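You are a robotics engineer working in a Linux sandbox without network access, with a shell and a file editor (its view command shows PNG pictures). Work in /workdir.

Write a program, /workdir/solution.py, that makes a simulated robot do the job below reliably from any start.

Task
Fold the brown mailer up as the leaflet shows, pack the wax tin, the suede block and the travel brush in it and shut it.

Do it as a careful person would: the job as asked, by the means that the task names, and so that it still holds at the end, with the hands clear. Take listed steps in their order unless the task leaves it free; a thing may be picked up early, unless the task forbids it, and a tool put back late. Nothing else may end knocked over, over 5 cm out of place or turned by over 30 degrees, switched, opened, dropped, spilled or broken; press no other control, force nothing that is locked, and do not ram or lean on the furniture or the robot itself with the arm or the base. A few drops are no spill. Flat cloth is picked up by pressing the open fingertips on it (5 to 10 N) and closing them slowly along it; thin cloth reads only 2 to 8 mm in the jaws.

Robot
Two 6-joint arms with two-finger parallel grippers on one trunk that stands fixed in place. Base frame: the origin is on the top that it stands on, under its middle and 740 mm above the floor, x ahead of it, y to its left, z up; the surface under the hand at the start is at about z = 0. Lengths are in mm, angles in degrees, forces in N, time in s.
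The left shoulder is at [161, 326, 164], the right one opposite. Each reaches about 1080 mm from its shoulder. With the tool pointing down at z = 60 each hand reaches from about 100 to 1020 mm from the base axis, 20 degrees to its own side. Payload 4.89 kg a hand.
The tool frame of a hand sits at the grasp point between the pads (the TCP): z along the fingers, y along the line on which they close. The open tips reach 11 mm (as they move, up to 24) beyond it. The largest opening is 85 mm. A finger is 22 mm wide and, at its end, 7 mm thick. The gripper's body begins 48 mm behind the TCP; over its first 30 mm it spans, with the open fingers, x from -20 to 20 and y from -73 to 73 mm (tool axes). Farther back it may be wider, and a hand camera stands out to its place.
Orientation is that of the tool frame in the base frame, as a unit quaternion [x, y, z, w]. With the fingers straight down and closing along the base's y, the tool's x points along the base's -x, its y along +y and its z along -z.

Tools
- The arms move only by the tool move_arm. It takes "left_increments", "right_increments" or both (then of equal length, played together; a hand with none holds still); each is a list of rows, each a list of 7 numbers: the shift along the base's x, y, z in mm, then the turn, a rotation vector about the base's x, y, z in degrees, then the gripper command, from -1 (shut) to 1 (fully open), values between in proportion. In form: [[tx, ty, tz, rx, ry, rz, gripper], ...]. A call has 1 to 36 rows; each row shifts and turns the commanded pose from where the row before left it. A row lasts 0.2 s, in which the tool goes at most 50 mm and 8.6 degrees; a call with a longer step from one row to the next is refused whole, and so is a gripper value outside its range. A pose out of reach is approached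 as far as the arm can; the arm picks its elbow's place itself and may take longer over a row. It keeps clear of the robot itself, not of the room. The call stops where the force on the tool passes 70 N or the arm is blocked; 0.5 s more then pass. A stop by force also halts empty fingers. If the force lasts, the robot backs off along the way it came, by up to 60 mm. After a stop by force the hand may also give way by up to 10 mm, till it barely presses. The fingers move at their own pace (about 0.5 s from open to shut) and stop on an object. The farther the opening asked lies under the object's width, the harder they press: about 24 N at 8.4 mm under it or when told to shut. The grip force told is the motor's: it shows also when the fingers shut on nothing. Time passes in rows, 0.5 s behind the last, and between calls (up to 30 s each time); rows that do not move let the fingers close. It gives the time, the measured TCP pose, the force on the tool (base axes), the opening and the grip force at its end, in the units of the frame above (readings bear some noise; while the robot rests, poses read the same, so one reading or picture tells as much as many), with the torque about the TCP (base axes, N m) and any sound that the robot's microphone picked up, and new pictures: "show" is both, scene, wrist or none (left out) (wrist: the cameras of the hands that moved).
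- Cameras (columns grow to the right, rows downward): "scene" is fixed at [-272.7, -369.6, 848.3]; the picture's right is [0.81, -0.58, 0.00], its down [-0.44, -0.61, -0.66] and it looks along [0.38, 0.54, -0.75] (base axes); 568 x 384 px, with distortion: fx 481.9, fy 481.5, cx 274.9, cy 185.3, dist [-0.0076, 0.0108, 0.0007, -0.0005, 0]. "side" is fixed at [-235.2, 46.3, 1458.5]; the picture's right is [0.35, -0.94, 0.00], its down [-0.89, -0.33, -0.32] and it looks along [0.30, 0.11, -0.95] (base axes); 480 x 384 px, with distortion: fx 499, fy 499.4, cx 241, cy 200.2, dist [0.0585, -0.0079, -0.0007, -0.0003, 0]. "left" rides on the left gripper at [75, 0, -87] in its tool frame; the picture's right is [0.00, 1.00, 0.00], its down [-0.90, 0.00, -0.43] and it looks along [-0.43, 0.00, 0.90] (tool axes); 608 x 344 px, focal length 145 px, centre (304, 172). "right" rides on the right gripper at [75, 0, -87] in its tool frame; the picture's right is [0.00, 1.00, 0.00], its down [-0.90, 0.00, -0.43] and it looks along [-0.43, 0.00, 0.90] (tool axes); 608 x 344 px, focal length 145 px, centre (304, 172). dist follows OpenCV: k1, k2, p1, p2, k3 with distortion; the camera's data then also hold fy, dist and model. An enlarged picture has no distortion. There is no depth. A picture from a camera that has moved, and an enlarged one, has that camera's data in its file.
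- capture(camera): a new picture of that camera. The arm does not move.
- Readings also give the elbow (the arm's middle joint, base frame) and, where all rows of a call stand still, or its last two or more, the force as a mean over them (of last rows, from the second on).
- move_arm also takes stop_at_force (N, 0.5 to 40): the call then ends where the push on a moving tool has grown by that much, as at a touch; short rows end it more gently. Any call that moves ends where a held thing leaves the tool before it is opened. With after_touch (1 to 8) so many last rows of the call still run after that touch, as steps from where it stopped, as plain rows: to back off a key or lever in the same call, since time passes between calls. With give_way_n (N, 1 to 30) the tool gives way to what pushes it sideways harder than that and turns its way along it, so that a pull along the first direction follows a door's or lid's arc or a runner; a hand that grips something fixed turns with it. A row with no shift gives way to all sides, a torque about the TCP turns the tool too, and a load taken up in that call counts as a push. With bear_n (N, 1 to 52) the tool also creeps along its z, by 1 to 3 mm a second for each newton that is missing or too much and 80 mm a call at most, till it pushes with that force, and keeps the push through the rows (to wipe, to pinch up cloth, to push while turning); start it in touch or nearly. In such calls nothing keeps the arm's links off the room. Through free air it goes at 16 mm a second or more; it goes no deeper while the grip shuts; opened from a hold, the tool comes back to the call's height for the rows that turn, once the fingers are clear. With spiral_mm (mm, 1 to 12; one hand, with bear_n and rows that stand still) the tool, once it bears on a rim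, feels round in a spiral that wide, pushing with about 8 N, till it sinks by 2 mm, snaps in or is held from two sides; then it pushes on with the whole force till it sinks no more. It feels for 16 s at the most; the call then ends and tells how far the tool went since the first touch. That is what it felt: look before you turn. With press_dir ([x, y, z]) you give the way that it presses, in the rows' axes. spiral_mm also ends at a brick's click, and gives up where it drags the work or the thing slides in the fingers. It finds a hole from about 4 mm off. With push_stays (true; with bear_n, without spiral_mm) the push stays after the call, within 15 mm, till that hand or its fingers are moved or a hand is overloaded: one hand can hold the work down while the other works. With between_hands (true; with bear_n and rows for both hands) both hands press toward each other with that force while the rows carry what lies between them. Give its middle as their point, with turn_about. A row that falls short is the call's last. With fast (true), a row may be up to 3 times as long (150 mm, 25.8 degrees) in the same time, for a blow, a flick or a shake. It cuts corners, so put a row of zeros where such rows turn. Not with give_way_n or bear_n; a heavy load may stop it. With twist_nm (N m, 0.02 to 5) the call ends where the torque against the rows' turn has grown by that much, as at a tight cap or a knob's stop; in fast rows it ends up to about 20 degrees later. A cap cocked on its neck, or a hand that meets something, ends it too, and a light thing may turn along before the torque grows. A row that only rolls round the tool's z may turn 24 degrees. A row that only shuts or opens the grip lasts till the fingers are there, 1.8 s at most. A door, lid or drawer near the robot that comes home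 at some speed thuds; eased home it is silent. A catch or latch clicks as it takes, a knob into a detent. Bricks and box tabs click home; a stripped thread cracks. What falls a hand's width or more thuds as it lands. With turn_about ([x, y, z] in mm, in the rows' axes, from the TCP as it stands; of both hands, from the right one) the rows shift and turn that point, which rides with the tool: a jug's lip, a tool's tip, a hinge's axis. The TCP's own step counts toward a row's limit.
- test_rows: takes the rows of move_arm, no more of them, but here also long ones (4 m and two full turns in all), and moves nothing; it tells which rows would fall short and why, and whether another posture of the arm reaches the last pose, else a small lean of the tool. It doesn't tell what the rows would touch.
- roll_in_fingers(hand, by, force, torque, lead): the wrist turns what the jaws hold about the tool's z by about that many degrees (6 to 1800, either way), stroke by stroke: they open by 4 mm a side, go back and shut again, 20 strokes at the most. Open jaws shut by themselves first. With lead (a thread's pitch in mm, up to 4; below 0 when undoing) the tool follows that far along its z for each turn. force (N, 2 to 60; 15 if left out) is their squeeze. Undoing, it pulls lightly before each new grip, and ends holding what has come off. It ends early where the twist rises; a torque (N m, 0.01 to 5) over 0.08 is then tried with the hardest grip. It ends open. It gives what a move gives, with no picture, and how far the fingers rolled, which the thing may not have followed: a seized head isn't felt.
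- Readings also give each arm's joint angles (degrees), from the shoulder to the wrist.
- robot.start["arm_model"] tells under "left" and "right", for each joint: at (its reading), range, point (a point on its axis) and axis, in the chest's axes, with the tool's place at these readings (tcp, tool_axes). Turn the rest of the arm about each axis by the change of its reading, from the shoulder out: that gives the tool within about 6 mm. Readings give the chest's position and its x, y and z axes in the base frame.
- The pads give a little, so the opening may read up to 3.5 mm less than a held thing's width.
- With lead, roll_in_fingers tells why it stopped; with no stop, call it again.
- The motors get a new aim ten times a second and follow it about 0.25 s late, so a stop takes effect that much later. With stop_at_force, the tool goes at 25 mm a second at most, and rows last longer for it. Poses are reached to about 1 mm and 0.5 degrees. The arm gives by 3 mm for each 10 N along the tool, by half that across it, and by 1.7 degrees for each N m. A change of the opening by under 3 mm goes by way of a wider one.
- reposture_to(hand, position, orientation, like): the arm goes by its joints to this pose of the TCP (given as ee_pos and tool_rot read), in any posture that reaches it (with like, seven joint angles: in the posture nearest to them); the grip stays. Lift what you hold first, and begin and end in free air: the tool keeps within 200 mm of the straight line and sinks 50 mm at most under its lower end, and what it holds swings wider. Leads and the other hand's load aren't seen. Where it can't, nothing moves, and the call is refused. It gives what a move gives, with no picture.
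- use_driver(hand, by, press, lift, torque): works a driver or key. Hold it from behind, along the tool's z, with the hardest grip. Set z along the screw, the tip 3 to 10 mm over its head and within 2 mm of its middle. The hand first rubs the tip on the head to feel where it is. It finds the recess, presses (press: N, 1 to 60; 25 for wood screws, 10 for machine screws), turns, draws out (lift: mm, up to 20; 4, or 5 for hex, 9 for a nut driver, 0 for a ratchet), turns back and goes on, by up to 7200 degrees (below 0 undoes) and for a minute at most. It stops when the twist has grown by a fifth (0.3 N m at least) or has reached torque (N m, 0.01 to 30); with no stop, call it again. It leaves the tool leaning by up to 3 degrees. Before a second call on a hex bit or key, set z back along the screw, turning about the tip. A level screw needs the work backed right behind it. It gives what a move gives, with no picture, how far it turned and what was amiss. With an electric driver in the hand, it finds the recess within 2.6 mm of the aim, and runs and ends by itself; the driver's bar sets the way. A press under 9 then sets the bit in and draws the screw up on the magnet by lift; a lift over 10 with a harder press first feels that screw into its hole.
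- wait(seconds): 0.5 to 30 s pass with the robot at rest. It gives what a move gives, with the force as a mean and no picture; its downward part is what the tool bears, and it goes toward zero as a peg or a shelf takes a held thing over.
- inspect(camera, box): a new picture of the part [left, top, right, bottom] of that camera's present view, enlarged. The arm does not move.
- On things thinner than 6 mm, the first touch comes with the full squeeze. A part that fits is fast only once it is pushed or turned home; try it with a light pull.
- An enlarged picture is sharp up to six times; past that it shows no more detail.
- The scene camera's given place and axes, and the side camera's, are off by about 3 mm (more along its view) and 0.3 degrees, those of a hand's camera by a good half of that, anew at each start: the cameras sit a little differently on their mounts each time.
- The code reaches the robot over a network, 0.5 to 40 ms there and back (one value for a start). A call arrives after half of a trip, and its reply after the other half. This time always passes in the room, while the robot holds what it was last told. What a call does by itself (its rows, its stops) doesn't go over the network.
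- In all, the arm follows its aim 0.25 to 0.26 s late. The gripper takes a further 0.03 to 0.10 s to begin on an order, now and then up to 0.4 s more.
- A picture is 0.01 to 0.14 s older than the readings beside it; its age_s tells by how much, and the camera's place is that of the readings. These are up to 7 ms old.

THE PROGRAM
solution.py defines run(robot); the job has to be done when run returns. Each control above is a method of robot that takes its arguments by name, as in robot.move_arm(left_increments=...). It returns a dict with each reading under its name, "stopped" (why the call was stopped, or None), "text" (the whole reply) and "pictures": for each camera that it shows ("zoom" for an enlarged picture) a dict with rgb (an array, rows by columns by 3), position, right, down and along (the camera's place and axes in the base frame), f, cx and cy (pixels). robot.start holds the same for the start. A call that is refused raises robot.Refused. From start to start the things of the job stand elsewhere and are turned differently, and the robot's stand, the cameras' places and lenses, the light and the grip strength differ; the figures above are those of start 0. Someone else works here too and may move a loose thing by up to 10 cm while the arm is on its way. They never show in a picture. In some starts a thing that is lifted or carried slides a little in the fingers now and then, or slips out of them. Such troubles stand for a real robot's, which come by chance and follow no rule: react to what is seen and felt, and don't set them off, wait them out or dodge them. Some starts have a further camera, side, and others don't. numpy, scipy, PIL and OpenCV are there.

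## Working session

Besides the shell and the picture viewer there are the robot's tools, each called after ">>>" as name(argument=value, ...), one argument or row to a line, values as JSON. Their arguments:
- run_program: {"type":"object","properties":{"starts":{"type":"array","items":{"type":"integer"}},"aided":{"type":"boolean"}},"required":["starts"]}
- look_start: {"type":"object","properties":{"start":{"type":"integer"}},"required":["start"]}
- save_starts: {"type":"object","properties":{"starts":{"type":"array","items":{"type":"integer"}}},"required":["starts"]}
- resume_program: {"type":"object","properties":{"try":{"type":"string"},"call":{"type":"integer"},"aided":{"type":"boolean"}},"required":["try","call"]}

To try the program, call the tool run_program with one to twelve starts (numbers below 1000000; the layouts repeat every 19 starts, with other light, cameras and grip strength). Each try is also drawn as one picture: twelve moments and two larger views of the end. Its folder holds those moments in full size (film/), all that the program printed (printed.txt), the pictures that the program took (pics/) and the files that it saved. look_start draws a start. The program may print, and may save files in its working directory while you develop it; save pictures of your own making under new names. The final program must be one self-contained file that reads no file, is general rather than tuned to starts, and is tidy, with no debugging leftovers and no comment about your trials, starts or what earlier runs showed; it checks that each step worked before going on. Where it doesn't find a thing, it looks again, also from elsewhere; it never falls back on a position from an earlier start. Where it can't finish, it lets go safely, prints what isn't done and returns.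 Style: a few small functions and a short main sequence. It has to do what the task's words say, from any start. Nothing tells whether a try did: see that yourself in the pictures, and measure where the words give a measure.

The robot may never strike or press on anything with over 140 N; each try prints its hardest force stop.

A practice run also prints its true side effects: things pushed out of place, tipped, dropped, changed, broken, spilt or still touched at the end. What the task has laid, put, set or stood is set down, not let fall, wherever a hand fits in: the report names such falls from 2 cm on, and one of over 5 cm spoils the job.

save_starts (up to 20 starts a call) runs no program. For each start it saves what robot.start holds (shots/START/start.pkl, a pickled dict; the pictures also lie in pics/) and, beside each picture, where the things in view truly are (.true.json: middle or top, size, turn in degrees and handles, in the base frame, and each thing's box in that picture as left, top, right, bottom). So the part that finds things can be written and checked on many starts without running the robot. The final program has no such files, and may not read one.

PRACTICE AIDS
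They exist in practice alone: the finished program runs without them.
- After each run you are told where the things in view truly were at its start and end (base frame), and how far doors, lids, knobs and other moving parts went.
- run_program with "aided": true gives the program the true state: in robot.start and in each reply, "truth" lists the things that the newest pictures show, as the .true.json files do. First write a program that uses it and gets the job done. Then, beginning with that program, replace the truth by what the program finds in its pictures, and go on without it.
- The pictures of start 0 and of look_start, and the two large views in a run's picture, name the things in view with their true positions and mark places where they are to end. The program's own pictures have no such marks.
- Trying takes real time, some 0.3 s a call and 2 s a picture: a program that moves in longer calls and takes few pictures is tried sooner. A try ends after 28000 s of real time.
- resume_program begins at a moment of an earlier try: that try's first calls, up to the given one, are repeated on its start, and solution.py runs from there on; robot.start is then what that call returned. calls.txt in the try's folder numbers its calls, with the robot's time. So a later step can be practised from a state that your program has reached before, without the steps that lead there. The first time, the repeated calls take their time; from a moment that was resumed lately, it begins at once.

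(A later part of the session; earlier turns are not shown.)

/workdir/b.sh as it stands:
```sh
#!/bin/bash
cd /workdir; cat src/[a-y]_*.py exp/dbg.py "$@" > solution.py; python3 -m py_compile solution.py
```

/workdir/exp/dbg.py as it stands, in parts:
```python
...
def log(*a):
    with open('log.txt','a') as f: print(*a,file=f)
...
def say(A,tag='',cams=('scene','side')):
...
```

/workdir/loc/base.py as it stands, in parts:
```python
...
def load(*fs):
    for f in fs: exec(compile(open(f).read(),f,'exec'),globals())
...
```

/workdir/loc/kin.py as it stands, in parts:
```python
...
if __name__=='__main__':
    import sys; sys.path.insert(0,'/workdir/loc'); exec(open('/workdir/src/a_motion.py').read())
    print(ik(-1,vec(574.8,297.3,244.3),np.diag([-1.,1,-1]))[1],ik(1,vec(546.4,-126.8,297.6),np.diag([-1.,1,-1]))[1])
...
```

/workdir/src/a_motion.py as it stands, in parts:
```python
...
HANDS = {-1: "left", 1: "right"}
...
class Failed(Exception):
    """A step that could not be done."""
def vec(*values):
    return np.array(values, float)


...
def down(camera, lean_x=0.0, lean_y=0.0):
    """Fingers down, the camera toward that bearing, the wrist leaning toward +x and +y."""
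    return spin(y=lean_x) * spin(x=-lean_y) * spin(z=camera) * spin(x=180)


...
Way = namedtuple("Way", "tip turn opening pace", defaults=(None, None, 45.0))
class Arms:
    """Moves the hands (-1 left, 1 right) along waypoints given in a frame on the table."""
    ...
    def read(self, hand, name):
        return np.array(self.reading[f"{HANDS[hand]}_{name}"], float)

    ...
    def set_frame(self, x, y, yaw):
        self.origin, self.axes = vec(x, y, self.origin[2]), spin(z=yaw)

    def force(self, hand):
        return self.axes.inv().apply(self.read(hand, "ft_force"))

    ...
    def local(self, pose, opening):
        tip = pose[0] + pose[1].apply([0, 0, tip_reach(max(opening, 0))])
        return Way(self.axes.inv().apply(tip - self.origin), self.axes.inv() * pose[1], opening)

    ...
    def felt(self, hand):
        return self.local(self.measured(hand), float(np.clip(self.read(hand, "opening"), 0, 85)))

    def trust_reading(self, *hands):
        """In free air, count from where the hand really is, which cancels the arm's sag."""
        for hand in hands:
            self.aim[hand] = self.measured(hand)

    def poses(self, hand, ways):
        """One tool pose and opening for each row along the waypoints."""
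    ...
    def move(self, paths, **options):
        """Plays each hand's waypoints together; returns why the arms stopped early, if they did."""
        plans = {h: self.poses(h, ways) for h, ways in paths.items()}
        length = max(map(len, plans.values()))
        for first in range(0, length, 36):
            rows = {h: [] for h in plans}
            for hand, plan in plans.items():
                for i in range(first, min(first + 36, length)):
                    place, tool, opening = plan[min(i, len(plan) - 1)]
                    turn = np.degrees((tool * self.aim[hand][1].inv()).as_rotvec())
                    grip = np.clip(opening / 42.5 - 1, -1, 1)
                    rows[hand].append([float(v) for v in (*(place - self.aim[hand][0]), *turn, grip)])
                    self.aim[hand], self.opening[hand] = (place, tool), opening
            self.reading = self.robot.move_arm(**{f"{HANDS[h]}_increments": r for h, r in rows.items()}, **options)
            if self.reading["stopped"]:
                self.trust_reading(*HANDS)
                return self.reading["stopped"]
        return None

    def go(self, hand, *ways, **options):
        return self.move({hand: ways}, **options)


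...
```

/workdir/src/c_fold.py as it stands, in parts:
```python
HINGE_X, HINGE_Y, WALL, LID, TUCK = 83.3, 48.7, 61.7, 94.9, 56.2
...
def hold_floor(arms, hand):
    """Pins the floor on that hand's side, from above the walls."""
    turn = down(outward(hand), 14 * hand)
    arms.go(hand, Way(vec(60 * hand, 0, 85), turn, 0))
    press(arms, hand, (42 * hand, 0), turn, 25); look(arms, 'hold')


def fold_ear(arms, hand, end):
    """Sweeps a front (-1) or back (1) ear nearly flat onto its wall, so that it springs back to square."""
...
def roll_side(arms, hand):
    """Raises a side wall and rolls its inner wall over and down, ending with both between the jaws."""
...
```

```bash
cd /workdir; cat loc/sim.py; cat loc/base.py; cat loc/p1.py; cat exp/f4.py
```

```text
"""My own rough stand-in model (measured dimensions) for designing motions offline."""
import numpy as np, mujoco as mj, cv2, copy, pickle, kin
from scipy.spatial.transform import Rotation as Rot
T=1.5
def s(*a): return ' '.join(f'{v/1000:.6f}' for v in a)
def rect(x0,x1,y0,y1): return [(x0,y0),(x1,y0),(x1,y1),(x0,y1)]
EAR=[(83.6,51.5),(125,51.5),(128.5,55),(128.5,93),(103,107.5),(83.6,109)]
WING=[(77.8,112.5),(90,116),(100,121),(110,128),(120,138),(131.5,152),(131.5,181.5),(77.8,200)]
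TUCK=[(74,205.6)]+[(52+22*np.cos(a),239.5+22*np.sin(a)) for a in np.radians([0,22,45,68,90])]
TUCK+=[(-x,y) for x,y in TUCK[::-1]]
def mir(P,sx,sy=1): return [(x*sx,y*sy) for x,y in P]
# name: parent, pivot, axis, crease length, polygons
PAN={'floor':(None,None,None,0,[rect(-79.7,79.7,-48.6,48.6)]+[mir(rect(79.7,85.6,10.5,48.6),a,b) for a in(1,-1) for b in(1,-1)]+[mir(rect(83.3,85.6,-10.5,10.5),a) for a in(1,-1)]),
 'front':('floor',(0,-48.7),(-1,0),167,[rect(-83.3,-10.5,-110,-49),rect(10.5,83.3,-110,-49),rect(-10.5,10.5,-100,-49)]),
 'back':('floor',(0,48.7),(1,0),167,[rect(-83.3,83.3,49,110.2)]),
 'lid':('back',(0,110.4),(1,0),155,[rect(-77.4,77.4,110.6,205.1)]),
 'tuck':('lid',(0,205.3),(1,0),148,[TUCK])}
for n,a in(('R',1),('L',-1)):
    PAN.update({'fe'+n:('front',(83.3*a,-80),(0,-a),58,[mir(EAR,a,-1)]),'be'+n:('back',(83.3*a,80),(0,-a),58,[mir(EAR,a)]),
     'w'+n:('lid',(77.5*a,157),(0,-a),88,[mir(WING,a)]),'o'+n:('floor',(85.8*a,0),(0,-a),97,[mir(rect(86,147.6,-49,49),a)]),
     't'+n:('o'+n,(147.8*a,0),(0,-a),95,[mir(rect(148,152.1,-47,47),a)]),
     'i'+n:('t'+n,(152.3*a,0),(0,-a),93,[mir([(152.5,-46.5),(213.3,-43.3),(213.3,43.3),(152.5,46.5)],a)])})
HINGES=[n for n in PAN if n!='floor']
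def xml(P):
    meshes=[]
    def prism(name,poly,z0,z1):
        meshes.append(f'<mesh name="{name}" vertex="'+' '.join(s(x,y,z) for x,y in poly for z in(z0,z1))+'"/>')
    def panel(n):
        par,piv,ax,L,polys=PAN[n]; o=''
        if par: o+=f'<joint name="{n}" pos="{s(*piv,T/2)}" axis="{ax[0]} {ax[1]} 0" range="-172 172" stiffness="{P["k"]*L}" damping="{P["k"]*L*0.03}" armature="6e-5"/>'
        for i,p in enumerate(polys):
            p=np.array(p,float); lo,hi=p.min(0),p.max(0)
            if len(p)==4 and len(set(p[:,0]))==2 and len(set(p[:,1]))==2: o+=f'<geom name="{n}.{i}" class="card" type="box" pos="{s(*(lo+hi)/2,T/2)}" size="{s(*(hi-lo)/2,T/2)}"/>'
            else: prism(f'{n}{i}',p,0,T); o+=f'<geom name="{n}.{i}" class="card" type="mesh" mesh="{n}{i}"/>'
        for c in PAN:
            if PAN[c][0]==n: o+=f'<body name="{c}">{panel(c)}</body>'
        return o
    def hull(name,pts,xw): meshes.append(f'<mesh name="{name}" vertex="'+' '.join(s(x,y,z) for y,z in pts for x in(-xw,xw))+'"/>')
    def bar(name,a,b,r,xw): hull(name,[(p[0]+r*np.cos(t),p[1]+r*np.sin(t)) for p in(a,b) for t in np.arange(8)*np.pi/4+np.pi/8],xw)
    bar('driver',(0,0),(31.5,-4.1),5.5,19.5); bar('coupler',(0,0),(6.1,47.6),6,7); bar('spring',(0,0),(37,44),6,19.5)
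    hull('follower',[(5,-3),(5,3),(-12,14),(-24.5,14),(-24.5,4),(-18,0),(0,-5.5)],13.5)
    hull('finger',[(-24.5,13),(-11.5,13),(-13,45),(-18.5,50.8),(-24.5,50.8)],10.7)
    meshes.append('<mesh name="palm" vertex="'+' '.join([s(37.5*np.cos(t),37.5*np.sin(t),z) for t in np.arange(16)*np.pi/8 for z in(-150,-102)]+[s(x,y,z) for x,y,z in[(a*31,b*37,-82) for a in(1,-1) for b in(1,-1)]+[(a*19,b*18,-62) for a in(1,-1) for b in(1,-1)]])+'"/>')
    def hand(h,bit):
        c=f'contype="{bit}" conaffinity="{7^bit}" class="hand"'
        o=f'<body name="{h}" gravcomp="1">'
        for i,k in enumerate((2200,2200,3000)): o+=f'<joint name="{h}{i}" type="slide" axis="{" ".join(str(int(i==j)) for j in range(3))}" stiffness="{k}" damping="{k*.06}"/>'
        o+=f'<joint name="{h}3" type="ball" stiffness="34" damping="2"/>'
        o+=f'<geom name="{h}.palm" {c} type="mesh" mesh="palm" mass=".6"/><geom name="{h}.palm2" {c} type="box" pos="{s(0,0,-56)}" size="{s(10,14,7)}"/><geom name="{h}.box" {c} type="box" pos="{s(-41.5,0,-101.5)}" size="{s(11.5,12,18.5)}"/>'
        o+=f'<geom name="{h}.cam" {c} type="box" pos="{s(81,0,-99)}" size="{s(16,21,16)}" rgba=".2 .2 .6 1"/><geom name="{h}.mount" {c} type="box" pos="{s(55,0,-125)}" size="{s(30,15,12)}"/>'
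        o+=f'<geom name="{h}.wrist" {c} type="cylinder" pos="{s(0,0,-220)}" size="{s(41,75)}" rgba=".7 .8 .9 1"/>'
        for f,q in(('a','1 0 0 0'),('b','0 0 0 1')):
            n=h+f; G='gravcomp="1"'; J='axis="1 0 0" armature=".001"'
            o+=f'''<body quat="{q}" {G}><body name="{n}d" pos="{s(0,30.6,-83.5)}" {G}><joint name="{n}d" axis="1 0 0" range="0 47" armature=".005" damping=".1" solreflimit=".005 1" solimplimit=".95 .99 .001"/><geom name="{n}.driver" {c} type="mesh" mesh="driver"/>
<body name="{n}c" pos="{s(0,31.5,-4.1)}" {G}><joint {J} range="-90 0" solreflimit=".005 1" solimplimit=".95 .99 .001"/><geom name="{n}.coupler" {c} type="mesh" mesh="coupler"/></body></body>
<body name="{n}s" pos="{s(0,13.2,-77.5)}" {G}><joint {J} range="-17 46" stiffness=".05" springref="150" damping=".00125"/><geom name="{n}.spring" {c} type="mesh" mesh="spring"/>
<body name="{n}f" pos="{s(0,55,37.5)}" {G}><joint {J} pos="{s(0,-18,6.5)}" range="-50 50"/><geom name="{n}.follower" {c} type="mesh" mesh="follower"/><geom name="{n}.finger" {c} type="mesh" mesh="finger"/>
<geom name="{n}.pad" {c} type="box" pos="{s(0,-22,32.27)}" size="{s(11,3.5,18.75)}" rgba=".35 .35 .35 1"/><site name="{n}" pos="{s(0,-25.5,40)}"/></body></body></body>'''
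        return o+'</body>'
    body=f'<body name="floor"><freejoint name="floor"/>{panel("floor")}</body>'+hand('left',2)+hand('right',4)
    for n,g,m,col in(('tin',f'type="cylinder" size="{s(26,8.5)}"',.04,'.6 .1 .1'),('block',f'type="box" size="{s(29,13.5,8)}"',.02,'.1 .3 .7'),('brush',f'type="box" size="{s(40,14,11)}"',.025,'.9 .5 .2')):
        body+=f'<body name="{n}"><freejoint name="{n}"/><geom name="{n}" {g} mass="{m}" rgba="{col} 1" friction=".6" conaffinity="7"/></body>'
    eq=''.join(f'<connect anchor="0 0 0" body1="{h}{f}f" body2="{h}{f}c" solimp=".95 .99 .001" solref=".005 1"/>' for h in('left','right') for f in'ab')+''.join(f'<joint joint1="{h}ad" joint2="{h}bd" solimp=".95 .99 .001" solref=".005 1"/>' for h in('left','right'))
    eq+=''.join(f'<connect name="latch{n}" site1="tab{n}" site2="slot{n}" active="false" solref=".02 1" solimp=".95 .99 .001"/>' for n in'RL')
    for n,a in(('R',1),('L',-1)):
        body=body.replace(f'<body name="i{n}">',f'<body name="i{n}"><site name="tab{n}" pos="{s(213.3*a,0,T/2)}"/>').replace('<freejoint name="floor"/>',f'<freejoint name="floor"/><site name="slot{n}" pos="{s(81.3*a,0,1.75)}"/>')
    act=''.join(f'<general name="{h}" joint="{h}ad" biastype="affine" gainprm="50" biasprm="0 -50 -2" forcerange="-2.6 2.6"/>' for h in('left','right'))
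    return f'''<mujoco><option timestep="0.002" cone="elliptic" impratio="10" integrator="implicitfast"/><default><geom solref=".004 1" solimp=".98 .998 .0003" friction="{P['mu']}"/>
<default class="card"><geom density="300" priority="1" conaffinity="7" rgba=".75 .58 .38 1"/></default><default class="hand"><geom mass=".01" rgba=".25 .25 .25 1" friction=".8"/></default></default>
<asset>{''.join(meshes)}</asset><worldbody><geom name="table" type="plane" size="2 2 .1" conaffinity="7" rgba=".45 .6 .45 1"/>{body}</worldbody><contact>{''.join(f'<pair geom1="{h}a.pad" geom2="{h}b.pad" solref=".004 1" solimp=".95 .99 .001" friction=".7 .7"/>' for h in HANDS)}</contact><equality>{eq}</equality><actuator>{act}</actuator></mujoco>'''
HANDS=('left','right')
class Sim:
    class Refused(Exception): pass
    def __init__(S,blank=(240,-10,-90),items=((500,-330,0),(600,-330,0),(500,-430,0)),mu=.37,k=6e-4,seed=0,err=0):
        S.m=m=mj.MjModel.from_xml_string(xml(dict(mu=mu,k=k))); m.dof_armature[:6]=[.08]*3+[3e-4]*3; mj.mj_setConst(m,mj.MjData(m)); S.d=d=mj.MjData(m); S.rng=np.random.default_rng(seed)
        def put(n,x,y,a,z): d.joint(n).qpos[:]=[x/1e3,y/1e3,z/1e3,np.cos(np.radians(a)/2),0,0,np.sin(np.radians(a)/2)]
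        put('floor',*blank,0)
        for n,p,z in zip(('tin','block','brush'),items,(8.5,8,11)): put(n,*p,z)
        S.cmd={h:[np.array([300,250.*a,300]),Rot.from_quat([0,1,0,0]),1.] for h,a in zip(HANDS,(1,-1))}
        S.err={h:S.rng.normal(0,err,3) for h in HANDS}
        S.qa=np.array([m.joint(n).qposadr[0] for n in HINGES]); S.ha={h:m.joint(h+'0').qposadr[0] for h in HANDS}
        for h in HANDS: S.aim(h,*S.cmd[h]); d.qpos[S.ha[h]:S.ha[h]+7]=m.qpos_spring[S.ha[h]:S.ha[h]+7]
        S.plast=np.zeros(len(HINGES)); S.visc=S.plast.copy(); S.seen={}; S.clear={}; S.origin=blank; S.frames=[]; S.film=None; S.fmax=0
        S.gh=np.array([{'l':0,'r':1}.get(m.geom(i).name[0],-1) if m.geom(i).name[:4] in('left','righ') else -1 for i in range(m.ngeom)])
        S.tick(20); S.start=S.read()
    def aim(S,h,p,R,g):
        a=S.ha[h]; S.m.qpos_spring[a:a+3]=(p+S.err[h])/1e3; S.m.qpos_spring[a+3:a+7]=np.roll(R.as_quat(),1)
        w=(g+1)*42.5; u=S.d.actuator(h).ctrl; want=np.radians(np.interp(w,[0,19.2,40.9,62.7,85],[44.66,35.38,24.62,13.25,.3])-.3)+(.06 if g<=-1 else 0)
        u[0]+=np.clip(want-u[0],-.016,.016)
    def tick(S,n=1):
        m,d=S.m,S.d
        for _ in range(n):
            mj.mj_step(m,d,5); q=np.degrees(d.qpos[S.qa]); r=S.plast
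            for sg in(1,-1):
                fw=(sg*q-10)/1.85; go=(sg*r>=0)&(fw>sg*r); r[go]=sg*fw[go]
                back=(sg*r>0)&(sg*(r+S.visc-q)>32); r[back]=sg*np.maximum(sg*(q-S.visc)[back]+32,0)
            e=q-r-S.visc; S.visc+=.01/4*np.where(abs(e)>8,(.19*(q-r)-S.visc)*(np.sign(.19*(q-r)-S.visc)==np.sign(e)),0)
            m.qpos_spring[S.qa]=np.radians(r+S.visc)
            for s_ in'RL':
                if np.linalg.norm(d.site('tab'+s_).xpos-d.site('slot'+s_).xpos)<.0015: d.eq_active[m.eq('latch'+s_).id]=1
            if round(d.time*100)%5==0: S.contacts()
            if S.film and round(d.time*100)%S.film==0: S.frames.append((d.time,d.qpos.copy()))
    def contacts(S):
        F=np.zeros((2,3)); f=np.zeros(6); c=S.d.contact
        for i in np.nonzero((S.gh[c.geom1]>=0)|(S.gh[c.geom2]>=0))[0]:
            mj.mj_contactForce(S.m,S.d,i,f); w=c.frame[i].reshape(3,3).T@f[:3]; a,b=c.geom1[i],c.geom2[i]
            if S.gh[a]==S.gh[b]: continue
            if S.gh[b]>=0: F[S.gh[b]]+=w
            if S.gh[a]>=0: F[S.gh[a]]-=w
            if S.gh[a]<0: a,b=b,a
            na,nb=S.m.geom(a).name,S.m.geom(b).name
            k=na[0].upper()+'.'+na.split('.')[1]+'>'+(nb if S.gh[b]>=0 else nb.split('.')[0]); S.seen[k]=max(S.seen.get(k,0),f[0])
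        S.fmax=max(S.fmax,np.linalg.norm(F,axis=1).max()); return F
    def pose(S,h): b=S.d.body(h); return b.xpos*1e3,Rot.from_quat(np.roll(b.xquat,-1))
    def read(S,stopped=None):
        F=S.contacts(); o={'time':S.d.time,'stopped':stopped,'text':'','pictures':{}}
        for i,h in enumerate(HANDS):
            p,R=S.pose(h); o[h+'_ee_pos']=p.copy(); o[h+'_tool_rot']=R.as_quat(); o[h+'_ft_force']=F[i]+S.rng.normal(0,.4,3)
            o[h+'_opening']=round(float(np.linalg.norm(S.d.site(h+'a').xpos-S.d.site(h+'b').xpos)*1e3),1)
        return o
    def hold(S,n):
        for _ in range(n):
            for h in HANDS: S.aim(h,*S.cmd[h])
            S.tick()
    def wait(S,seconds): S.hold(int(seconds*100)); return S.read()
    def move_arm(S,left_increments=None,right_increments=None,stop_at_force=None,**kw):
        rows={h:np.array(r) for h,r in zip(HANDS,(left_increments,right_increments)) if r is not None}; F0=S.contacts(); stop=None
        for k in range(len(next(iter(rows.values())))):
            assert k<36 and all(np.linalg.norm(r[k,:3])<=50.01 and np.linalg.norm(r[k,3:6])<=8.61 for r in rows.values())
            n=max(20,int(max(np.linalg.norm(r[k,:3]) for r in rows.values())*4)) if stop_at_force else 20
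            for j in range(n):
                for h,r in rows.items(): c=S.cmd[h]; c[0]=c[0]+r[k,:3]/n; c[1]=Rot.from_rotvec(np.radians(r[k,3:6])/n)*c[1]; c[2]=r[k,6]
                S.hold(1)
                if j%4==3:
                    F=S.contacts()
                    if np.linalg.norm(F,axis=1).max()>70: stop='force 70'
                    if stop_at_force and any(np.linalg.norm(F[i]-F0[i])>stop_at_force for i,h in enumerate(HANDS) if h in rows): stop='touch'
                if stop: break
            for k_,v in kin.check({a:(S.cmd[h][0],S.cmd[h][1].as_matrix()) for a,h in zip((-1,1),HANDS)}).items(): S.clear[k_]=min(S.clear.get(k_,1e9),v)
            if stop:
                for h in rows: S.cmd[h][0]=S.pose(h)[0]-S.err[h]
                break
        S.hold(50); return S.read(stop)
    def blank(S):
        b=S.d.body('floor'); R=b.xmat.reshape(3,3); return b.xpos*1e3,np.degrees(np.arctan2(R[1,0],R[0,0])),np.degrees(np.arccos(min(1,R[2,2])))
    def angles(S): return dict(zip(HINGES,np.degrees(S.d.qpos[S.qa])))
    def say(S,tag=''):
        p,y,t=S.blank(); print(f'{tag} t={S.d.time:.1f} [{p[0]:.1f} {p[1]:.1f} {p[2]:.1f} {y:.1f} {t:.0f}]',' '.join(f'{k}={v:.0f}' for k,v in S.angles().items() if abs(v)>2),'|',' '.join(f'{k}:{v:.0f}' for k,v in S.seen.items() if v>.3),*[f'!{k}={v:.0f}' for k,v in S.clear.items() if v<{'w3':5,'elbow':8,'self':55}.get(k[1:],25)]); S.seen={}; S.clear={}
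    def save(S,f): pickle.dump((S.d.qpos.copy(),S.d.ctrl.copy(),S.d.eq_active.copy(),S.d.time,S.plast,S.visc,S.cmd),open(f,'wb'))
    def load(S,f):
        S.d.qpos[:],S.d.ctrl[:],S.d.eq_active[:],S.d.time,S.plast,S.visc,S.cmd=pickle.load(open(f,'rb')); S.d.qvel[:]=0; S.m.qpos_spring[S.qa]=np.radians(S.plast+S.visc); S.hold(10); S.start=S.read(); return S
    def view(S,az=-60,el=25,at=(0,20,60),span=380,W=300,H=240,qpos=None):
        origin=S.origin; m=S.m; d=S.d
        if qpos is not None: d=mj.MjData(m); d.qpos[:]=qpos; mj.mj_kinematics(m,d)
        B=Rot.from_euler('z',origin[2],degrees=True).as_matrix(); c=(B@np.array(at,float)+[*origin[:2],0])/1e3; a,e=np.radians([az+origin[2],el])
        f=-np.array([np.cos(a)*np.cos(e),np.sin(a)*np.cos(e),np.sin(e)]); r=np.cross(f,[0,0,1]); r/=np.linalg.norm(r); dn=np.cross(f,r)
        u,v=np.meshgrid(np.arange(W)-W/2,np.arange(H)-H/2); D=f+(u[...,None]*r+v[...,None]*dn)*span/W/1500; D/=np.linalg.norm(D,axis=2,keepdims=True)
        g=np.zeros(W*H,np.int32); z=np.zeros(W*H); N=np.zeros(W*H*3)
        mj.mj_multiRay(m,d,c-1.5*f,D.ravel(),None,1,-1,g,z,N,W*H,5.)
        sh=.55+.45*np.abs(N.reshape(-1,3)@np.array([.3,.5,.81])); im=(m.geom_rgba[g,:3][:,::-1]*sh[:,None]*255); im[g<0]=230; im=im.reshape(H,W,3); b=m.geom_bodyid[g].reshape(H,W)
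        im[:,1:][b[:,1:]!=b[:,:-1]]*=.5; im[1:][b[1:]!=b[:-1]]*=.5
        return im.astype(np.uint8)
    def sheet(S,f,n=8,t=None,cols=4,**kw):
        fr=[x for x in S.frames if t is None or t[0]<=x[0]<=t[1]]; ims=[]
        for i in np.linspace(0,len(fr)-1,n).astype(int): im=S.view(qpos=fr[i][1],**kw); cv2.putText(im,f'{fr[i][0]:.1f}',(3,13),0,.45,(0,0,0),1); ims.append(im)
        cv2.imwrite(f,np.vstack([np.hstack(ims[i:i+cols]) for i in range(0,n,cols)]))
import sys,time; sys.path.insert(0,'/workdir/loc')
from sim import *
import sim
def load(*fs):
    for f in fs: exec(compile(open(f).read(),f,'exec'),globals())
import glob
load(*sorted(glob.glob('/workdir/src/[a-x]_*.py')))
np.set_printoptions(precision=1,suppress=True,linewidth=200)
def start(state=None,**kw):
    S=Sim(**kw)
    if state: S.load(state)
    S.film=10; A=Arms(S); A.set_frame(*S.origin)
    global SIM; SIM=S
    if state:
        for h,n in HANDS.items(): A.aim[h]=(S.cmd[n][0].copy(),S.cmd[n][1]); A.opening[h]=(S.cmd[n][2]+1)*42.5
    return S,A
def say(A,tag='',cams=None): SIM.say(tag)
def look(A,tag):
    SIM.say(tag); p,y,t=SIM.blank(); A.set_frame(p[0],p[1],y)
from base import *
S,A=start('s2.pk')
A.go(-1,Way(vec(-45,15,85)))
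hold_floor(A,-1); fold_ear(A,1,-1); fold_ear(A,1,1)
hold_floor(A,1); A.go(-1,Way(vec(-60,0,85))); fold_ear(A,-1,1); fold_ear(A,-1,-1)
S.save('s3.pk')
def run(robot):
    A=Arms(robot); A.set_frame(200,42,-90); A.opening={-1:0,1:0}
    def st(tag): log(tag,'cmd',A.at(1).tip,'is',np.round(A.felt(1).tip,2),'F',A.force(1),'T',A.read(1,'wrist_torque'))
    st('0'); p=A.felt(1).tip.copy(); y=p[1]
    A.aim[1]=(A.aim[1][0]+[-3.3,0,-1.6],A.aim[1][1])
    for z in(-1,-.3,.5,1.2,2,3,5):
        A.go(1,Way(vec(p[0],y-2.5,z),pace=3)); st('up')
    say(A,'a')
    for pen,pace in((2.5,8),(4,8),(4,2),(2.5,2)):
        A.go(1,Way(vec(30,279,6))); A.trust_reading(1); A.go(1,Way(vec(30,279,-1.6),pace=2)); A.go(1,Way(vec(30,272.5-pen,-1.6),pace=3)); st('catch')
        A.go(1,Way(vec(30,272.5-pen,5),pace=pace)); st(f'{pen} {pace}'); say(A,'b')
```

```bash
cd /workdir; sed -n 50,70p runs/018_start10/calls.txt; ls runs/018_start10/pics | grep png | tr '\n' ' '; python3 -c "
import cv2,numpy as np,glob
P='runs/018_start10/pics/'
fs=sorted(glob.glob(P+'*_scene.png'))
print([f[-13:-10] for f in fs])
"
```

```text
50 74.1 s move_arm
51 74.1 s capture
52 74.2 s capture
53 78.7 s move_arm
54 78.7 s capture
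55 78.8 s capture
56 86.5 s move_arm
57 88.1 s move_arm
58 88.1 s capture
59 88.1 s capture
60 89.3 s move_arm
61 92.2 s move_arm
62 93.2 s move_arm
63 94.7 s move_arm
64 94.7 s capture
65 94.8 s capture
66 96.3 s move_arm
67 98.0 s move_arm
68 98.0 s capture
69 98.1 s capture
70 102.4 s move_arm
000_left.png 000_right.png 000_scene.png 000_side.png 014_scene.png 015_side.png 017_scene.png 018_side.png 028_scene.png 029_side.png 031_scene.png 032_side.png 034_scene.png 035_side.png 037_scene.png 038_side.png 043_scene.png 044_side.png 058_scene.png 059_side.png 061_scene.png 062_side.png 066_scene.png 067_side.png 073_scene.png 074_side.png 077_scene.png 078_side.png 080_scene.png 081_side.png 085_scene.png 086_side.png 088_scene.png 089_side.png 096_scene.png 097_side.png 101_scene.png 102_side.png 104_scene.png 105_side.png 108_scene.png 109_side.png 111_scene.png 112_side.png ['000', '014', '017', '028', '031', '034', '037', '043', '058', '061', '066', '073', '077', '080', '085', '088', '096', '101', '104', '108', '111']
```

View /workdir/runs/018_start10/film/06_95s.png

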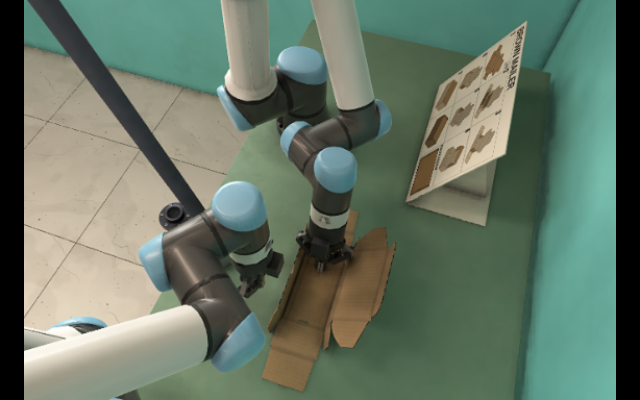

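```bash
cd /workdir; cat > exp/g1.py <<'EOF'
def steps(A,hand,ways,tag,cams=('scene','side'),every=1):
    ps=A.poses(hand,ways)
    for i,(place,tool,op) in enumerate(ps):
        w=A.local((place,tool),op)
        s=A.go(hand,w._replace(pace=60))
        log(tag,i,'tip',A.felt(hand).tip,'F',A.force(hand),'Fo',A.force(-hand),'To',A.read(-hand,'wrist_torque'),s or '')
        if i%every==every-1 or s: say(A,'  ',cams)
        if s: return s
def run(robot):
    A=Arms(robot); A.set_frame(242,-13,-88); A.opening={-1:0,1:0}
    hand,end=1,-1
    A.aim[-1]=(A.aim[-1][0]-[0,0,8],A.aim[-1][1])
    log(A.read(1,'joint angles'),A.read(-1,'joint angles'))
    def way(out, into, z, lean_out, lean_y, swivel=0, pace=14):
        turn = down(-90 + hand * swivel, hand * lean_out, lean_y)
        return Way(vec(hand * (HINGE_X + out), end * (HINGE_Y - into), z), turn, 0, pace)
    start = [way(30, -26, 85, 2, -10, 0, 45), way(30, -20, 10, 2, -15, 0, 30)]
    sweep = [way(29, 11, 10, 9, -11, 20), way(15, 29, 33, 12, 4)]
    sweep += [way(-8, 32, 33, 10, 2 - 8 * end), way(-19, 26, 27, 5, -16 * end)]
    A.go(hand,*start); say(A,'start',('scene','side','right','left'))
    A.trust_reading(hand)
    steps(A,hand,sweep,'s',('scene','side','left'))
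EOF
./b.sh exp/g1.py
```

```text
(no output)
```

>>> resume_program(
  try="runs/018_start10",
  call=65,
  aided=true,
)

```text
start 10: the program ran to its end; ended at 105 s after 45 calls; force stops 0; side effects: care box is still touched; care box right front ear is still touched; picture: runs/019_start10/film.png
truly, at the start (base frame, mm): brown mailer middle [200.0, 42.0, 1.0], turned -90.0 degrees; wax tin middle [120.0, -162.0, 9.0], turned -101.0 degrees; brown mailer inside top [204.0, 42.0, 2.0], turned -90.0 degrees; suede block middle [181.0, 374.0, 8.0], turned 127.0 degrees; travel brush middle [28.0, -180.0, 11.0], turned -127.0 degrees; mailer leaflet middle [475.0, 472.0, 133.0], turned -90.0 degrees; brown mailer right lid wing middle [358.0, -58.0, 1.0], turned to 0.0 degrees (shut 90.0, open 0.0); brown mailer tuck flap middle [433.0, 42.0, 1.0], turned to -0.0 degrees (shut 90.0, open 0.0); brown mailer left lid wing middle [358.0, 143.0, 1.0], turned to 0.0 degrees (shut 90.0, open 0.0); brown mailer lid middle [358.0, 42.0, 1.0], turned to -0.0 degrees (shut 90.0, open 0.0); brown mailer right back ear middle [277.0, -62.0, 1.0], turned to 0.0 degrees (shut 90.0, open 0.0); brown mailer left back ear middle [278.0, 147.0, 1.0], turned to 0.0 degrees (shut 90.0, open 0.0); brown mailer back wall middle [279.0, 42.0, 1.0], turned to -0.0 degrees (shut 90.0, open 0.0)
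truly, at the end (base frame, mm): brown mailer middle [243.0, -12.0, 1.0], turned -88.0 degrees; wax tin middle [137.0, -219.0, 9.0], turned -98.0 degrees; brown mailer inside top [247.0, -12.0, 2.0], turned -88.0 degrees; suede block middle [181.0, 374.0, 8.0], turned 127.0 degrees; travel brush middle [28.0, -180.0, 11.0], turned -127.0 degrees; brown mailer right front ear middle [206.0, -80.0, 32.0], turned to 141.3 degrees (shut 90.0, open 0.0); brown mailer front wall middle [190.0, -13.0, 31.0], turned to 82.3 degrees (shut 90.0, open 0.0); brown mailer right outer wall middle [246.0, -129.0, 1.0], turned to 0.3 degrees (shut 90.0, open 0.0); brown mailer back wall middle [297.0, -10.0, 32.0], turned to 79.5 degrees (shut 90.0, open 0.0); brown mailer left outer wall middle [240.0, 105.0, 1.0], turned to 0.3 degrees (shut 90.0, open 0.0); brown mailer left front ear middle [183.0, 91.0, 29.0], turned to -12.0 degrees (shut 90.0, open 0.0); brown mailer left back ear middle [298.0, 94.0, 29.0], turned to -12.4 degrees (shut 90.0, open 0.0); brown mailer right back ear middle [304.0, -114.0, 29.0], turned to -12.4 degrees (shut 90.0, open 0.0); brown mailer right wall top middle [247.0, -162.0, 1.0], turned to 0.6 degrees (shut 90.0, open 0.0); brown mailer left wall top middle [239.0, 139.0, 1.0], turned to -0.0 degrees (shut 90.0, open 0.0); brown mailer right lid wing middle [343.0, -109.0, 92.0], turned to 0.3 degrees (shut 90.0, open 0.0)
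truly, parts that move: brown mailer right lid wing turns from 90 (shut) to 0 (open) degrees: 0 at the start, 0 to 0.3 on the way, 0.3 at the end; brown mailer tuck flap turns from 90 (shut) to 0 (open) degrees: -0 at the start, -0 to 99.9 on the way, 40.6 at the end; brown mailer left lid wing turns from 90 (shut) to 0 (open) degrees: 0 at the start, 0 to 0.3 on the way, 0.3 at the end; brown mailer lid turns from 90 (shut) to 0 (open) degrees: -0 at the start, -74.7 to 4.6 on the way, -41 at the end; brown mailer right back ear turns from 90 (shut) to 0 (open) degrees: 0 at the start, -20.5 to 0.3 on the way, -12.4 at the end; brown mailer left back ear turns from 90 (shut) to 0 (open) degrees: 0 at the start, -20.5 to 0.3 on the way, -12.4 at the end; brown mailer back wall turns from 90 (shut) to 0 (open) degrees: -0 at the start, -0.1 to 148.3 on the way, 79.5 at the end; brown mailer right outer wall turns from 90 (shut) to 0 (open) degrees: -0 at the start, -0 to 0.3 on the way, 0.3 at the end
```

```bash
cd /workdir; cat $(ls -d runs/*|tail -1)/log.txt | cut -c1-250
```

```text
[ 53.5 -13.2   0.  137.7 124.6  90.   53.4] [ 39.8   7.2   0.  142.9 159.3  79.3 -49.4]
start t=96.1 [243 -12 1 -89 0] feR=-12 front=88 back=80 beL=-12 lid=-41 beR=-12 feL=-12 |l26
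s 0 tip [113.6 -57.3  10.2] F [ 0.6 -0.  -1.5] Fo [-5.3 -1.2 25.1] To [0.3 0.1 0. ] 
   t=97.0 [243 -12 1 -89 0] feR=6 front=88 back=80 feL=-12 beL=-12 beR=-12 |l25
s 1 tip [112.8 -47.5   8.9] F [ 0.3 -0.5  0.3] Fo [-5.2 -1.4 26.1] To [ 0.2  0.1 -0. ] 
   t=97.9 [243 -12 1 -89 0] feR=25 front=91 back=80 feL=-12 beL=-12 beR=-12 lid=-41 |l26
s 2 tip [112.3 -37.1   8.6] F [ 0.5 -1.6  0. ] Fo [-4.9 -2.2 25.3] To [0.2 0.  0. ] 
   t=98.7 [243 -12 1 -89 0] feR=43 front=91 back=80 feL=-12 beL=-12 beR=-12 lid=-41 |l25
s 3 tip [108.2 -32.6  14.7] F [ 1.5 -0.5 -0.5] Fo [-4.4 -0.3 25.8] To [0.2 0.  0. ] 
   t=99.6 [243 -12 1 -88 0] feR=54 front=91 back=80 feL=-12 beL=-12 beR=-12 lid=-41 |l26
s 4 tip [105.  -27.7  21. ] F [1.1 0.3 1.6] Fo [-4.5 -1.7 25.6] To [0.2 0.  0. ] 
   t=100.6 [243 -12 1 -88 0] feR=65 front=91 back=80 feL=-12 beL=-12 beR=-12 lid=-41 |l26 |r F[1.1 0.3 1.6] e[-0.3  1.  -0.5]
s 5 tip [100.8 -23.7  26.6] F [ 0.6 -0.2 -0.8] Fo [-4.7 -0.7 24.2] To [0.2 0.  0. ] 
   t=101.5 [243 -12 1 -88 0] feR=76 front=91 back=80 feL=-12 beL=-12 beR=-12 lid=-41 |l24
s 6 tip [ 98.1 -19.   32.5] F [ 0.6 -0.  -0.1] Fo [-4.4 -0.3 25.2] To [0.2 0.  0. ] 
   t=102.3 [243 -12 1 -88 0] feR=82 front=90 back=80 feL=-12 beR=-12 beL=-12 |l25
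s 7 tip [ 86.3 -17.2  31.7] F [1.4 0.7 1.2] Fo [-2.1 -0.2 26.5] To [ 0.1  0.  -0. ] 
   t=103.2 [243 -12 1 -88 0] feR=105 front=92 back=80 feL=-12 beR=-12 beL=-12 |l26 |r F[1.4 0.7 1.2] e[-0.5  1.  -1.3]
s 8 tip [ 73.9 -15.3  31.6] F [ 1.6 -1.3  0.2] Fo [-1.1 -0.3 24.4] To [ 0.2  0.  -0. ] 
   t=104.0 [243 -12 1 -88 0] feR=124 front=89 back=80 feL=-12 beR=-12 beL=-12 |l24 |r F[ 1.6 -1.3  0.2] e[-1.4  1.4 -1.4]
s 9 tip [ 62.7 -21.1  25.8] F [ 0.6 -0.  -0.1] Fo [-1.4 -0.5 24.3] To [0.2 0.  0. ] 
   t=104.8 [243 -12 1 -88 0] feR=141 front=82 back=80 feL=-12 beL=-12 beR=-12 lid=-41 |l24
```

```bash
cd /workdir; python3 -c "
import cv2,numpy as np
P='runs/018_start10/pics/'
a=[cv2.imread(P+f) for f in ('073_scene.png','074_side.png','077_scene.png','078_side.png')]
h=min(x.shape[0] for x in a)
cv2.imwrite('v.png',np.vstack([np.hstack([a[0][:h],a[1][:h]]),np.hstack([a[2][:h],a[3][:h]])]))
"; cat runs/018_start10/printed.txt | tail -5; ls runs/019_start10/pics | head -30 | tr '\n' ' '
```

```text
079_side.json 079_side.png 081_scene.json 081_scene.png 082_side.json 082_side.png 083_right.json 083_right.png 084_left.json 084_left.png 086_scene.json 086_scene.png 087_side.json 087_side.png 088_left.json 088_left.png 090_scene.json 090_scene.png 091_side.json 091_side.png 092_left.json 092_left.png 094_scene.json 094_scene.png 095_side.json 095_side.png 096_left.json 096_left.png 098_scene.json 098_scene.png 
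```

View /workdir/v.png

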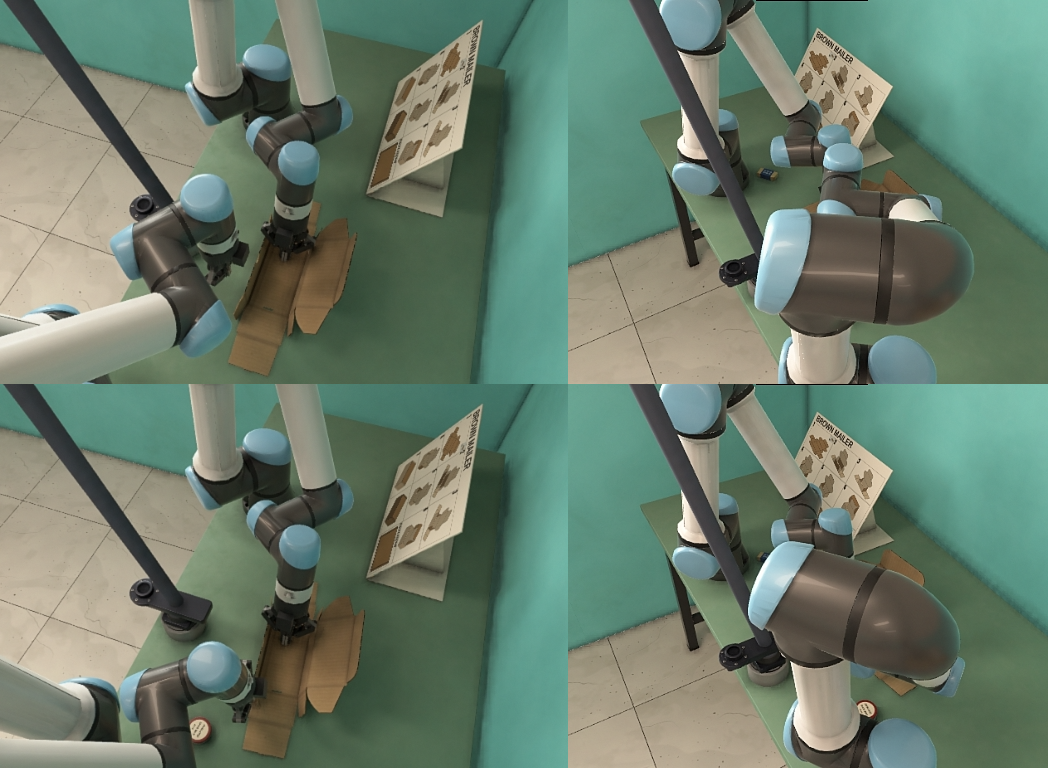

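```bash
cd /workdir; cat geo.py | head -40; python3 - <<'EOF'
import cv2,numpy as np,glob,json
def crop(f,c=(130,-190,10),r=45):
    im=cv2.imread(f); j=json.load(open(f[:-4]+'.json'))
    p=np.array(c)-np.array(j['position']); z=p@j['along']; u=j['cx']+j['f']*(p@j['right'])/z; v=j['cy']+j['f']*(p@j['down'])/z
    o=cv2.getRectSubPix(im,(2*r,2*r),(u,v)); cv2.putText(o,f[-13:-8].split('/')[-1],(2,10),0,.35,(255,255,255),1); return o
rows=[]
for d in('runs/018_start10','runs/019_start10'):
  for cam in('scene','side'):
    fs=sorted(glob.glob(d+f'/pics/*_{cam}.png'))[:15]
    r=[crop(f) for f in fs]; r+= [r[0]*0]*(15-len(r)); rows.append(np.hstack(r))
cv2.imwrite('v.png',np.vstack(rows))
EOF
```

```text
import json,glob,numpy as np,collections
acc=collections.defaultdict(lambda:collections.defaultdict(list))
for i in range(19):
    th={}
    for f in glob.glob(f'shots/{i}/pics/*.true.json'):
        for t in json.load(open(f))['things']: th[t['name']]=t
    m=th['brown mailer'];c=np.array(m['centre']);a=np.radians(m['yaw'])
    R=np.array([[np.cos(a),-np.sin(a),0],[np.sin(a),np.cos(a),0],[0,0,1]])
    for n,t in th.items():
        if not n.startswith('brown'):continue
        for k in ['centre','top','pivot']:
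            if k in t: acc[n][k].append(R.T@(np.array(t[k])-c*[1,1,0]))
        if 'handles' in t: acc[n]['h'].append(R.T@(np.array(t['handles'][0])-c*[1,1,0]))
        if 'axis' in t: acc[n]['axis'].append(R.T@np.array(t['axis']))
    print(i,'mast in blank frame',(R.T@(-c)).round(0), 'items',[(R.T@(np.array(th[n]['centre'])-c)).round(0)[:2].tolist() for n in ['wax tin','suede block','travel brush']], (R.T@(np.array(th['mailer leaflet']['centre'])-c)).round(0) if 'mailer leaflet' in th else '')
for n,d in sorted(acc.items()):
    print(n,{k:np.mean(v,0).round(1).tolist() for k,v in d.items()},len(list(d.values())[0]))
```

View /workdir/v.png

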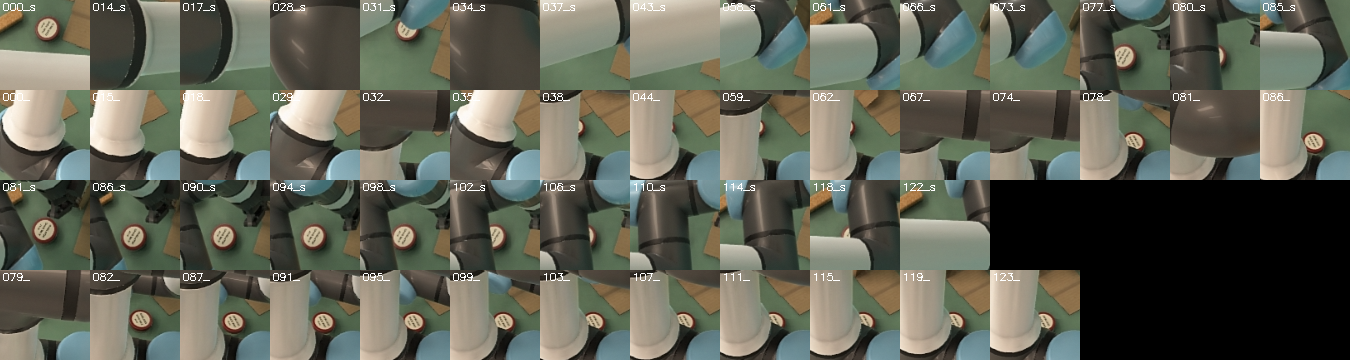

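```bash
cd /workdir; python3 - <<'EOF'
s=open('src/a_motion.py').read()
s=s.replace('''                self.trust_reading(*HANDS)
                return self.reading["stopped"]
        return None
''','''                self.trust_reading(*HANDS)
                if "stop_at_force" not in options:
                    raise Failed(self.reading["stopped"])
                return self.reading["stopped"]
        return None
''')
open('src/a_motion.py','w').write(s)
EOF
cat > exp/g2.py <<'EOF'
def run(robot):
    A=Arms(robot); A.set_frame(242,-13,-88); A.opening={-1:0,1:0}
    A.aim[-1]=(A.aim[-1][0]-[0,0,8],A.aim[-1][1])
    try:
        fold_ear(A,1,-1); fold_ear(A,1,1)
        hold_floor(A,1); A.go(-1,Way(vec(-60,0,85))); fold_ear(A,-1,1); fold_ear(A,-1,-1)
        roll_side(A,-1); roll_side(A,1)
        A.move({h:[Way(vec(60*h,0,85)),Way(vec(130*h,0,160),down(-90))] for h in HANDS}); say(A,'end',('scene','side','left','right'))
    except Failed as e: log('FAILED',e); say(A,'end',('scene','side','left','right'))
EOF
./b.sh exp/g2.py
```

```text
(no output)
```

>>> resume_program(
  try="runs/018_start10",
  call=65,
  aided=true,
)

```text
start 10: the program ran to its end; ended at 170 s after 58 calls; force stops 0; side effects: care box left side is still touched; picture: runs/020_start10/film.png
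truly, at the start (base frame, mm): brown mailer middle [200.0, 42.0, 1.0], turned -90.0 degrees; wax tin middle [120.0, -162.0, 9.0], turned -101.0 degrees; brown mailer inside top [204.0, 42.0, 2.0], turned -90.0 degrees; suede block middle [181.0, 374.0, 8.0], turned 127.0 degrees; travel brush middle [28.0, -180.0, 11.0], turned -127.0 degrees; mailer leaflet middle [475.0, 472.0, 133.0], turned -90.0 degrees; brown mailer right lid wing middle [358.0, -58.0, 1.0], turned to 0.0 degrees (shut 90.0, open 0.0); brown mailer tuck flap middle [433.0, 42.0, 1.0], turned to -0.0 degrees (shut 90.0, open 0.0); brown mailer left lid wing middle [358.0, 143.0, 1.0], turned to 0.0 degrees (shut 90.0, open 0.0); brown mailer lid middle [358.0, 42.0, 1.0], turned to -0.0 degrees (shut 90.0, open 0.0); brown mailer right back ear middle [277.0, -62.0, 1.0], turned to 0.0 degrees (shut 90.0, open 0.0); brown mailer left back ear middle [278.0, 147.0, 1.0], turned to 0.0 degrees (shut 90.0, open 0.0); brown mailer back wall middle [279.0, 42.0, 1.0], turned to -0.0 degrees (shut 90.0, open 0.0)
truly, at the end (base frame, mm): brown mailer middle [258.0, -13.0, 2.0], turned -91.0 degrees; wax tin middle [137.0, -219.0, 9.0], turned -98.0 degrees; brown mailer inside top [262.0, -13.0, 3.0], turned -91.0 degrees; suede block middle [181.0, 374.0, 8.0], turned 127.0 degrees; brown mailer left front ear middle [216.0, 68.0, 37.0], turned to 97.2 degrees (shut 90.0, open 0.0); brown mailer left outer wall middle [260.0, 104.0, 1.0], turned to 0.3 degrees (shut 90.0, open 0.0); brown mailer left wall top middle [260.0, 137.0, 1.0], turned to 1.4 degrees (shut 90.0, open 0.0); brown mailer left inner wall middle [261.0, 170.0, 1.0], turned to -1.3 degrees (shut 90.0, open 0.0); brown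 mailer left back ear middle [307.0, 90.0, 31.0], turned to 17.0 degrees (shut 90.0, open 0.0); brown mailer front wall middle [196.0, -12.0, 29.0], turned to 62.5 degrees (shut 90.0, open 0.0); brown mailer left lid wing middle [357.0, 86.0, 92.0], turned to 0.3 degrees (shut 90.0, open 0.0); brown mailer back wall middle [312.0, -14.0, 32.0], turned to 79.5 degrees (shut 90.0, open 0.0); brown mailer lid middle [355.0, -14.0, 92.0], turned to -41.3 degrees (shut 90.0, open 0.0); brown mailer right front ear middle [213.0, -100.0, 38.0], turned to 79.8 degrees (shut 90.0, open 0.0); brown mailer right back ear middle [300.0, -115.0, 33.0], turned to 32.2 degrees (shut 90.0, open 0.0); brown mailer right outer wall middle [257.0, -130.0, 2.0], turned to 0.1 degrees (shut 90.0, open 0.0)
truly, parts that move: brown mailer right lid wing turns from 90 (shut) to 0 (open) degrees: 0 at the start, 0 to 0.3 on the way, 0.3 at the end; brown mailer tuck flap turns from 90 (shut) to 0 (open) degrees: -0 at the start, -0 to 40.6 on the way, 40.6 at the end; brown mailer left lid wing turns from 90 (shut) to 0 (open) degrees: 0 at the start, 0 to 0.3 on the way, 0.3 at the end; brown mailer lid turns from 90 (shut) to 0 (open) degrees: -0 at the start, -41.3 to -0 on the way, -41.3 at the end; brown mailer right back ear turns from 90 (shut) to 0 (open) degrees: 0 at the start, -12.4 to 32.3 on the way, 32.2 at the end; brown mailer left back ear turns from 90 (shut) to 0 (open) degrees: 0 at the start, -12.4 to 27.5 on the way, 17 at the end; brown mailer back wall turns from 90 (shut) to 0 (open) degrees: -0 at the start, -0 to 81.2 on the way, 79.5 at the end; brown mailer front wall turns from 90 (shut) to 0 (open) degrees: 88.1 at the start, 37.3 to 88.1 on the way, 62.5 at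 the end
```

```bash
cd /workdir; cat $(ls -d runs/*|tail -1)/log.txt | cut -c1-250
```

```text
ear t=99.7 [244 -11 1 -88 0] feR=169 front=78 back=79 feL=-12 beL=-12 beR=-12 lid=-41 |l25
free t=103.7 [244 -11 1 -88 0] back=79 front=78 feL=-12 beL=-12 feR=93 beR=-12 |l25
ear t=112.8 [248 -7 1 -83 0] feR=93 beR=32 front=78 back=70 feL=-12 beL=-12 |l F[-10.2  -0.   25.6] e[-1.8  0.4  7.9]
free t=117.2 [248 -8 1 -83 0] front=77 back=70 feL=-12 feR=80 beL=-12 beR=32 |l24
hold t=122.7 [248 -8 1 -83 0] feR=80 front=77 back=70 beR=32 feL=-12 beL=-12 lid=-41 |l25 |r30
ear t=131.3 [258 -14 1 -90 0] feR=80 beL=17 front=77 beR=32 feL=-12 back=80 |r29
free t=135.5 [258 -14 1 -91 0] feR=80 front=77 beR=32 back=80 feL=-12 beL=17 |r27
ear t=140.7 [258 -13 1 -91 0] feL=172 feR=80 front=37 beR=32 back=80 beL=17 |r27
free t=144.7 [258 -13 1 -91 0] feR=80 front=62 beR=32 back=80 feL=97 beL=17 |r28
catch t=155.1  |r29
lift t=156.8  |r29
catch t=161.0  |r29
lift t=162.9  |r29
catch t=167.3  |r28
lift t=169.0  |r30
FAILED a flap would not lift
end t=169.8 [258 -13 2 -91 0] feL=97 beL=17 front=62 back=80 lid=-41 feR=80 beR=32 |r28
```

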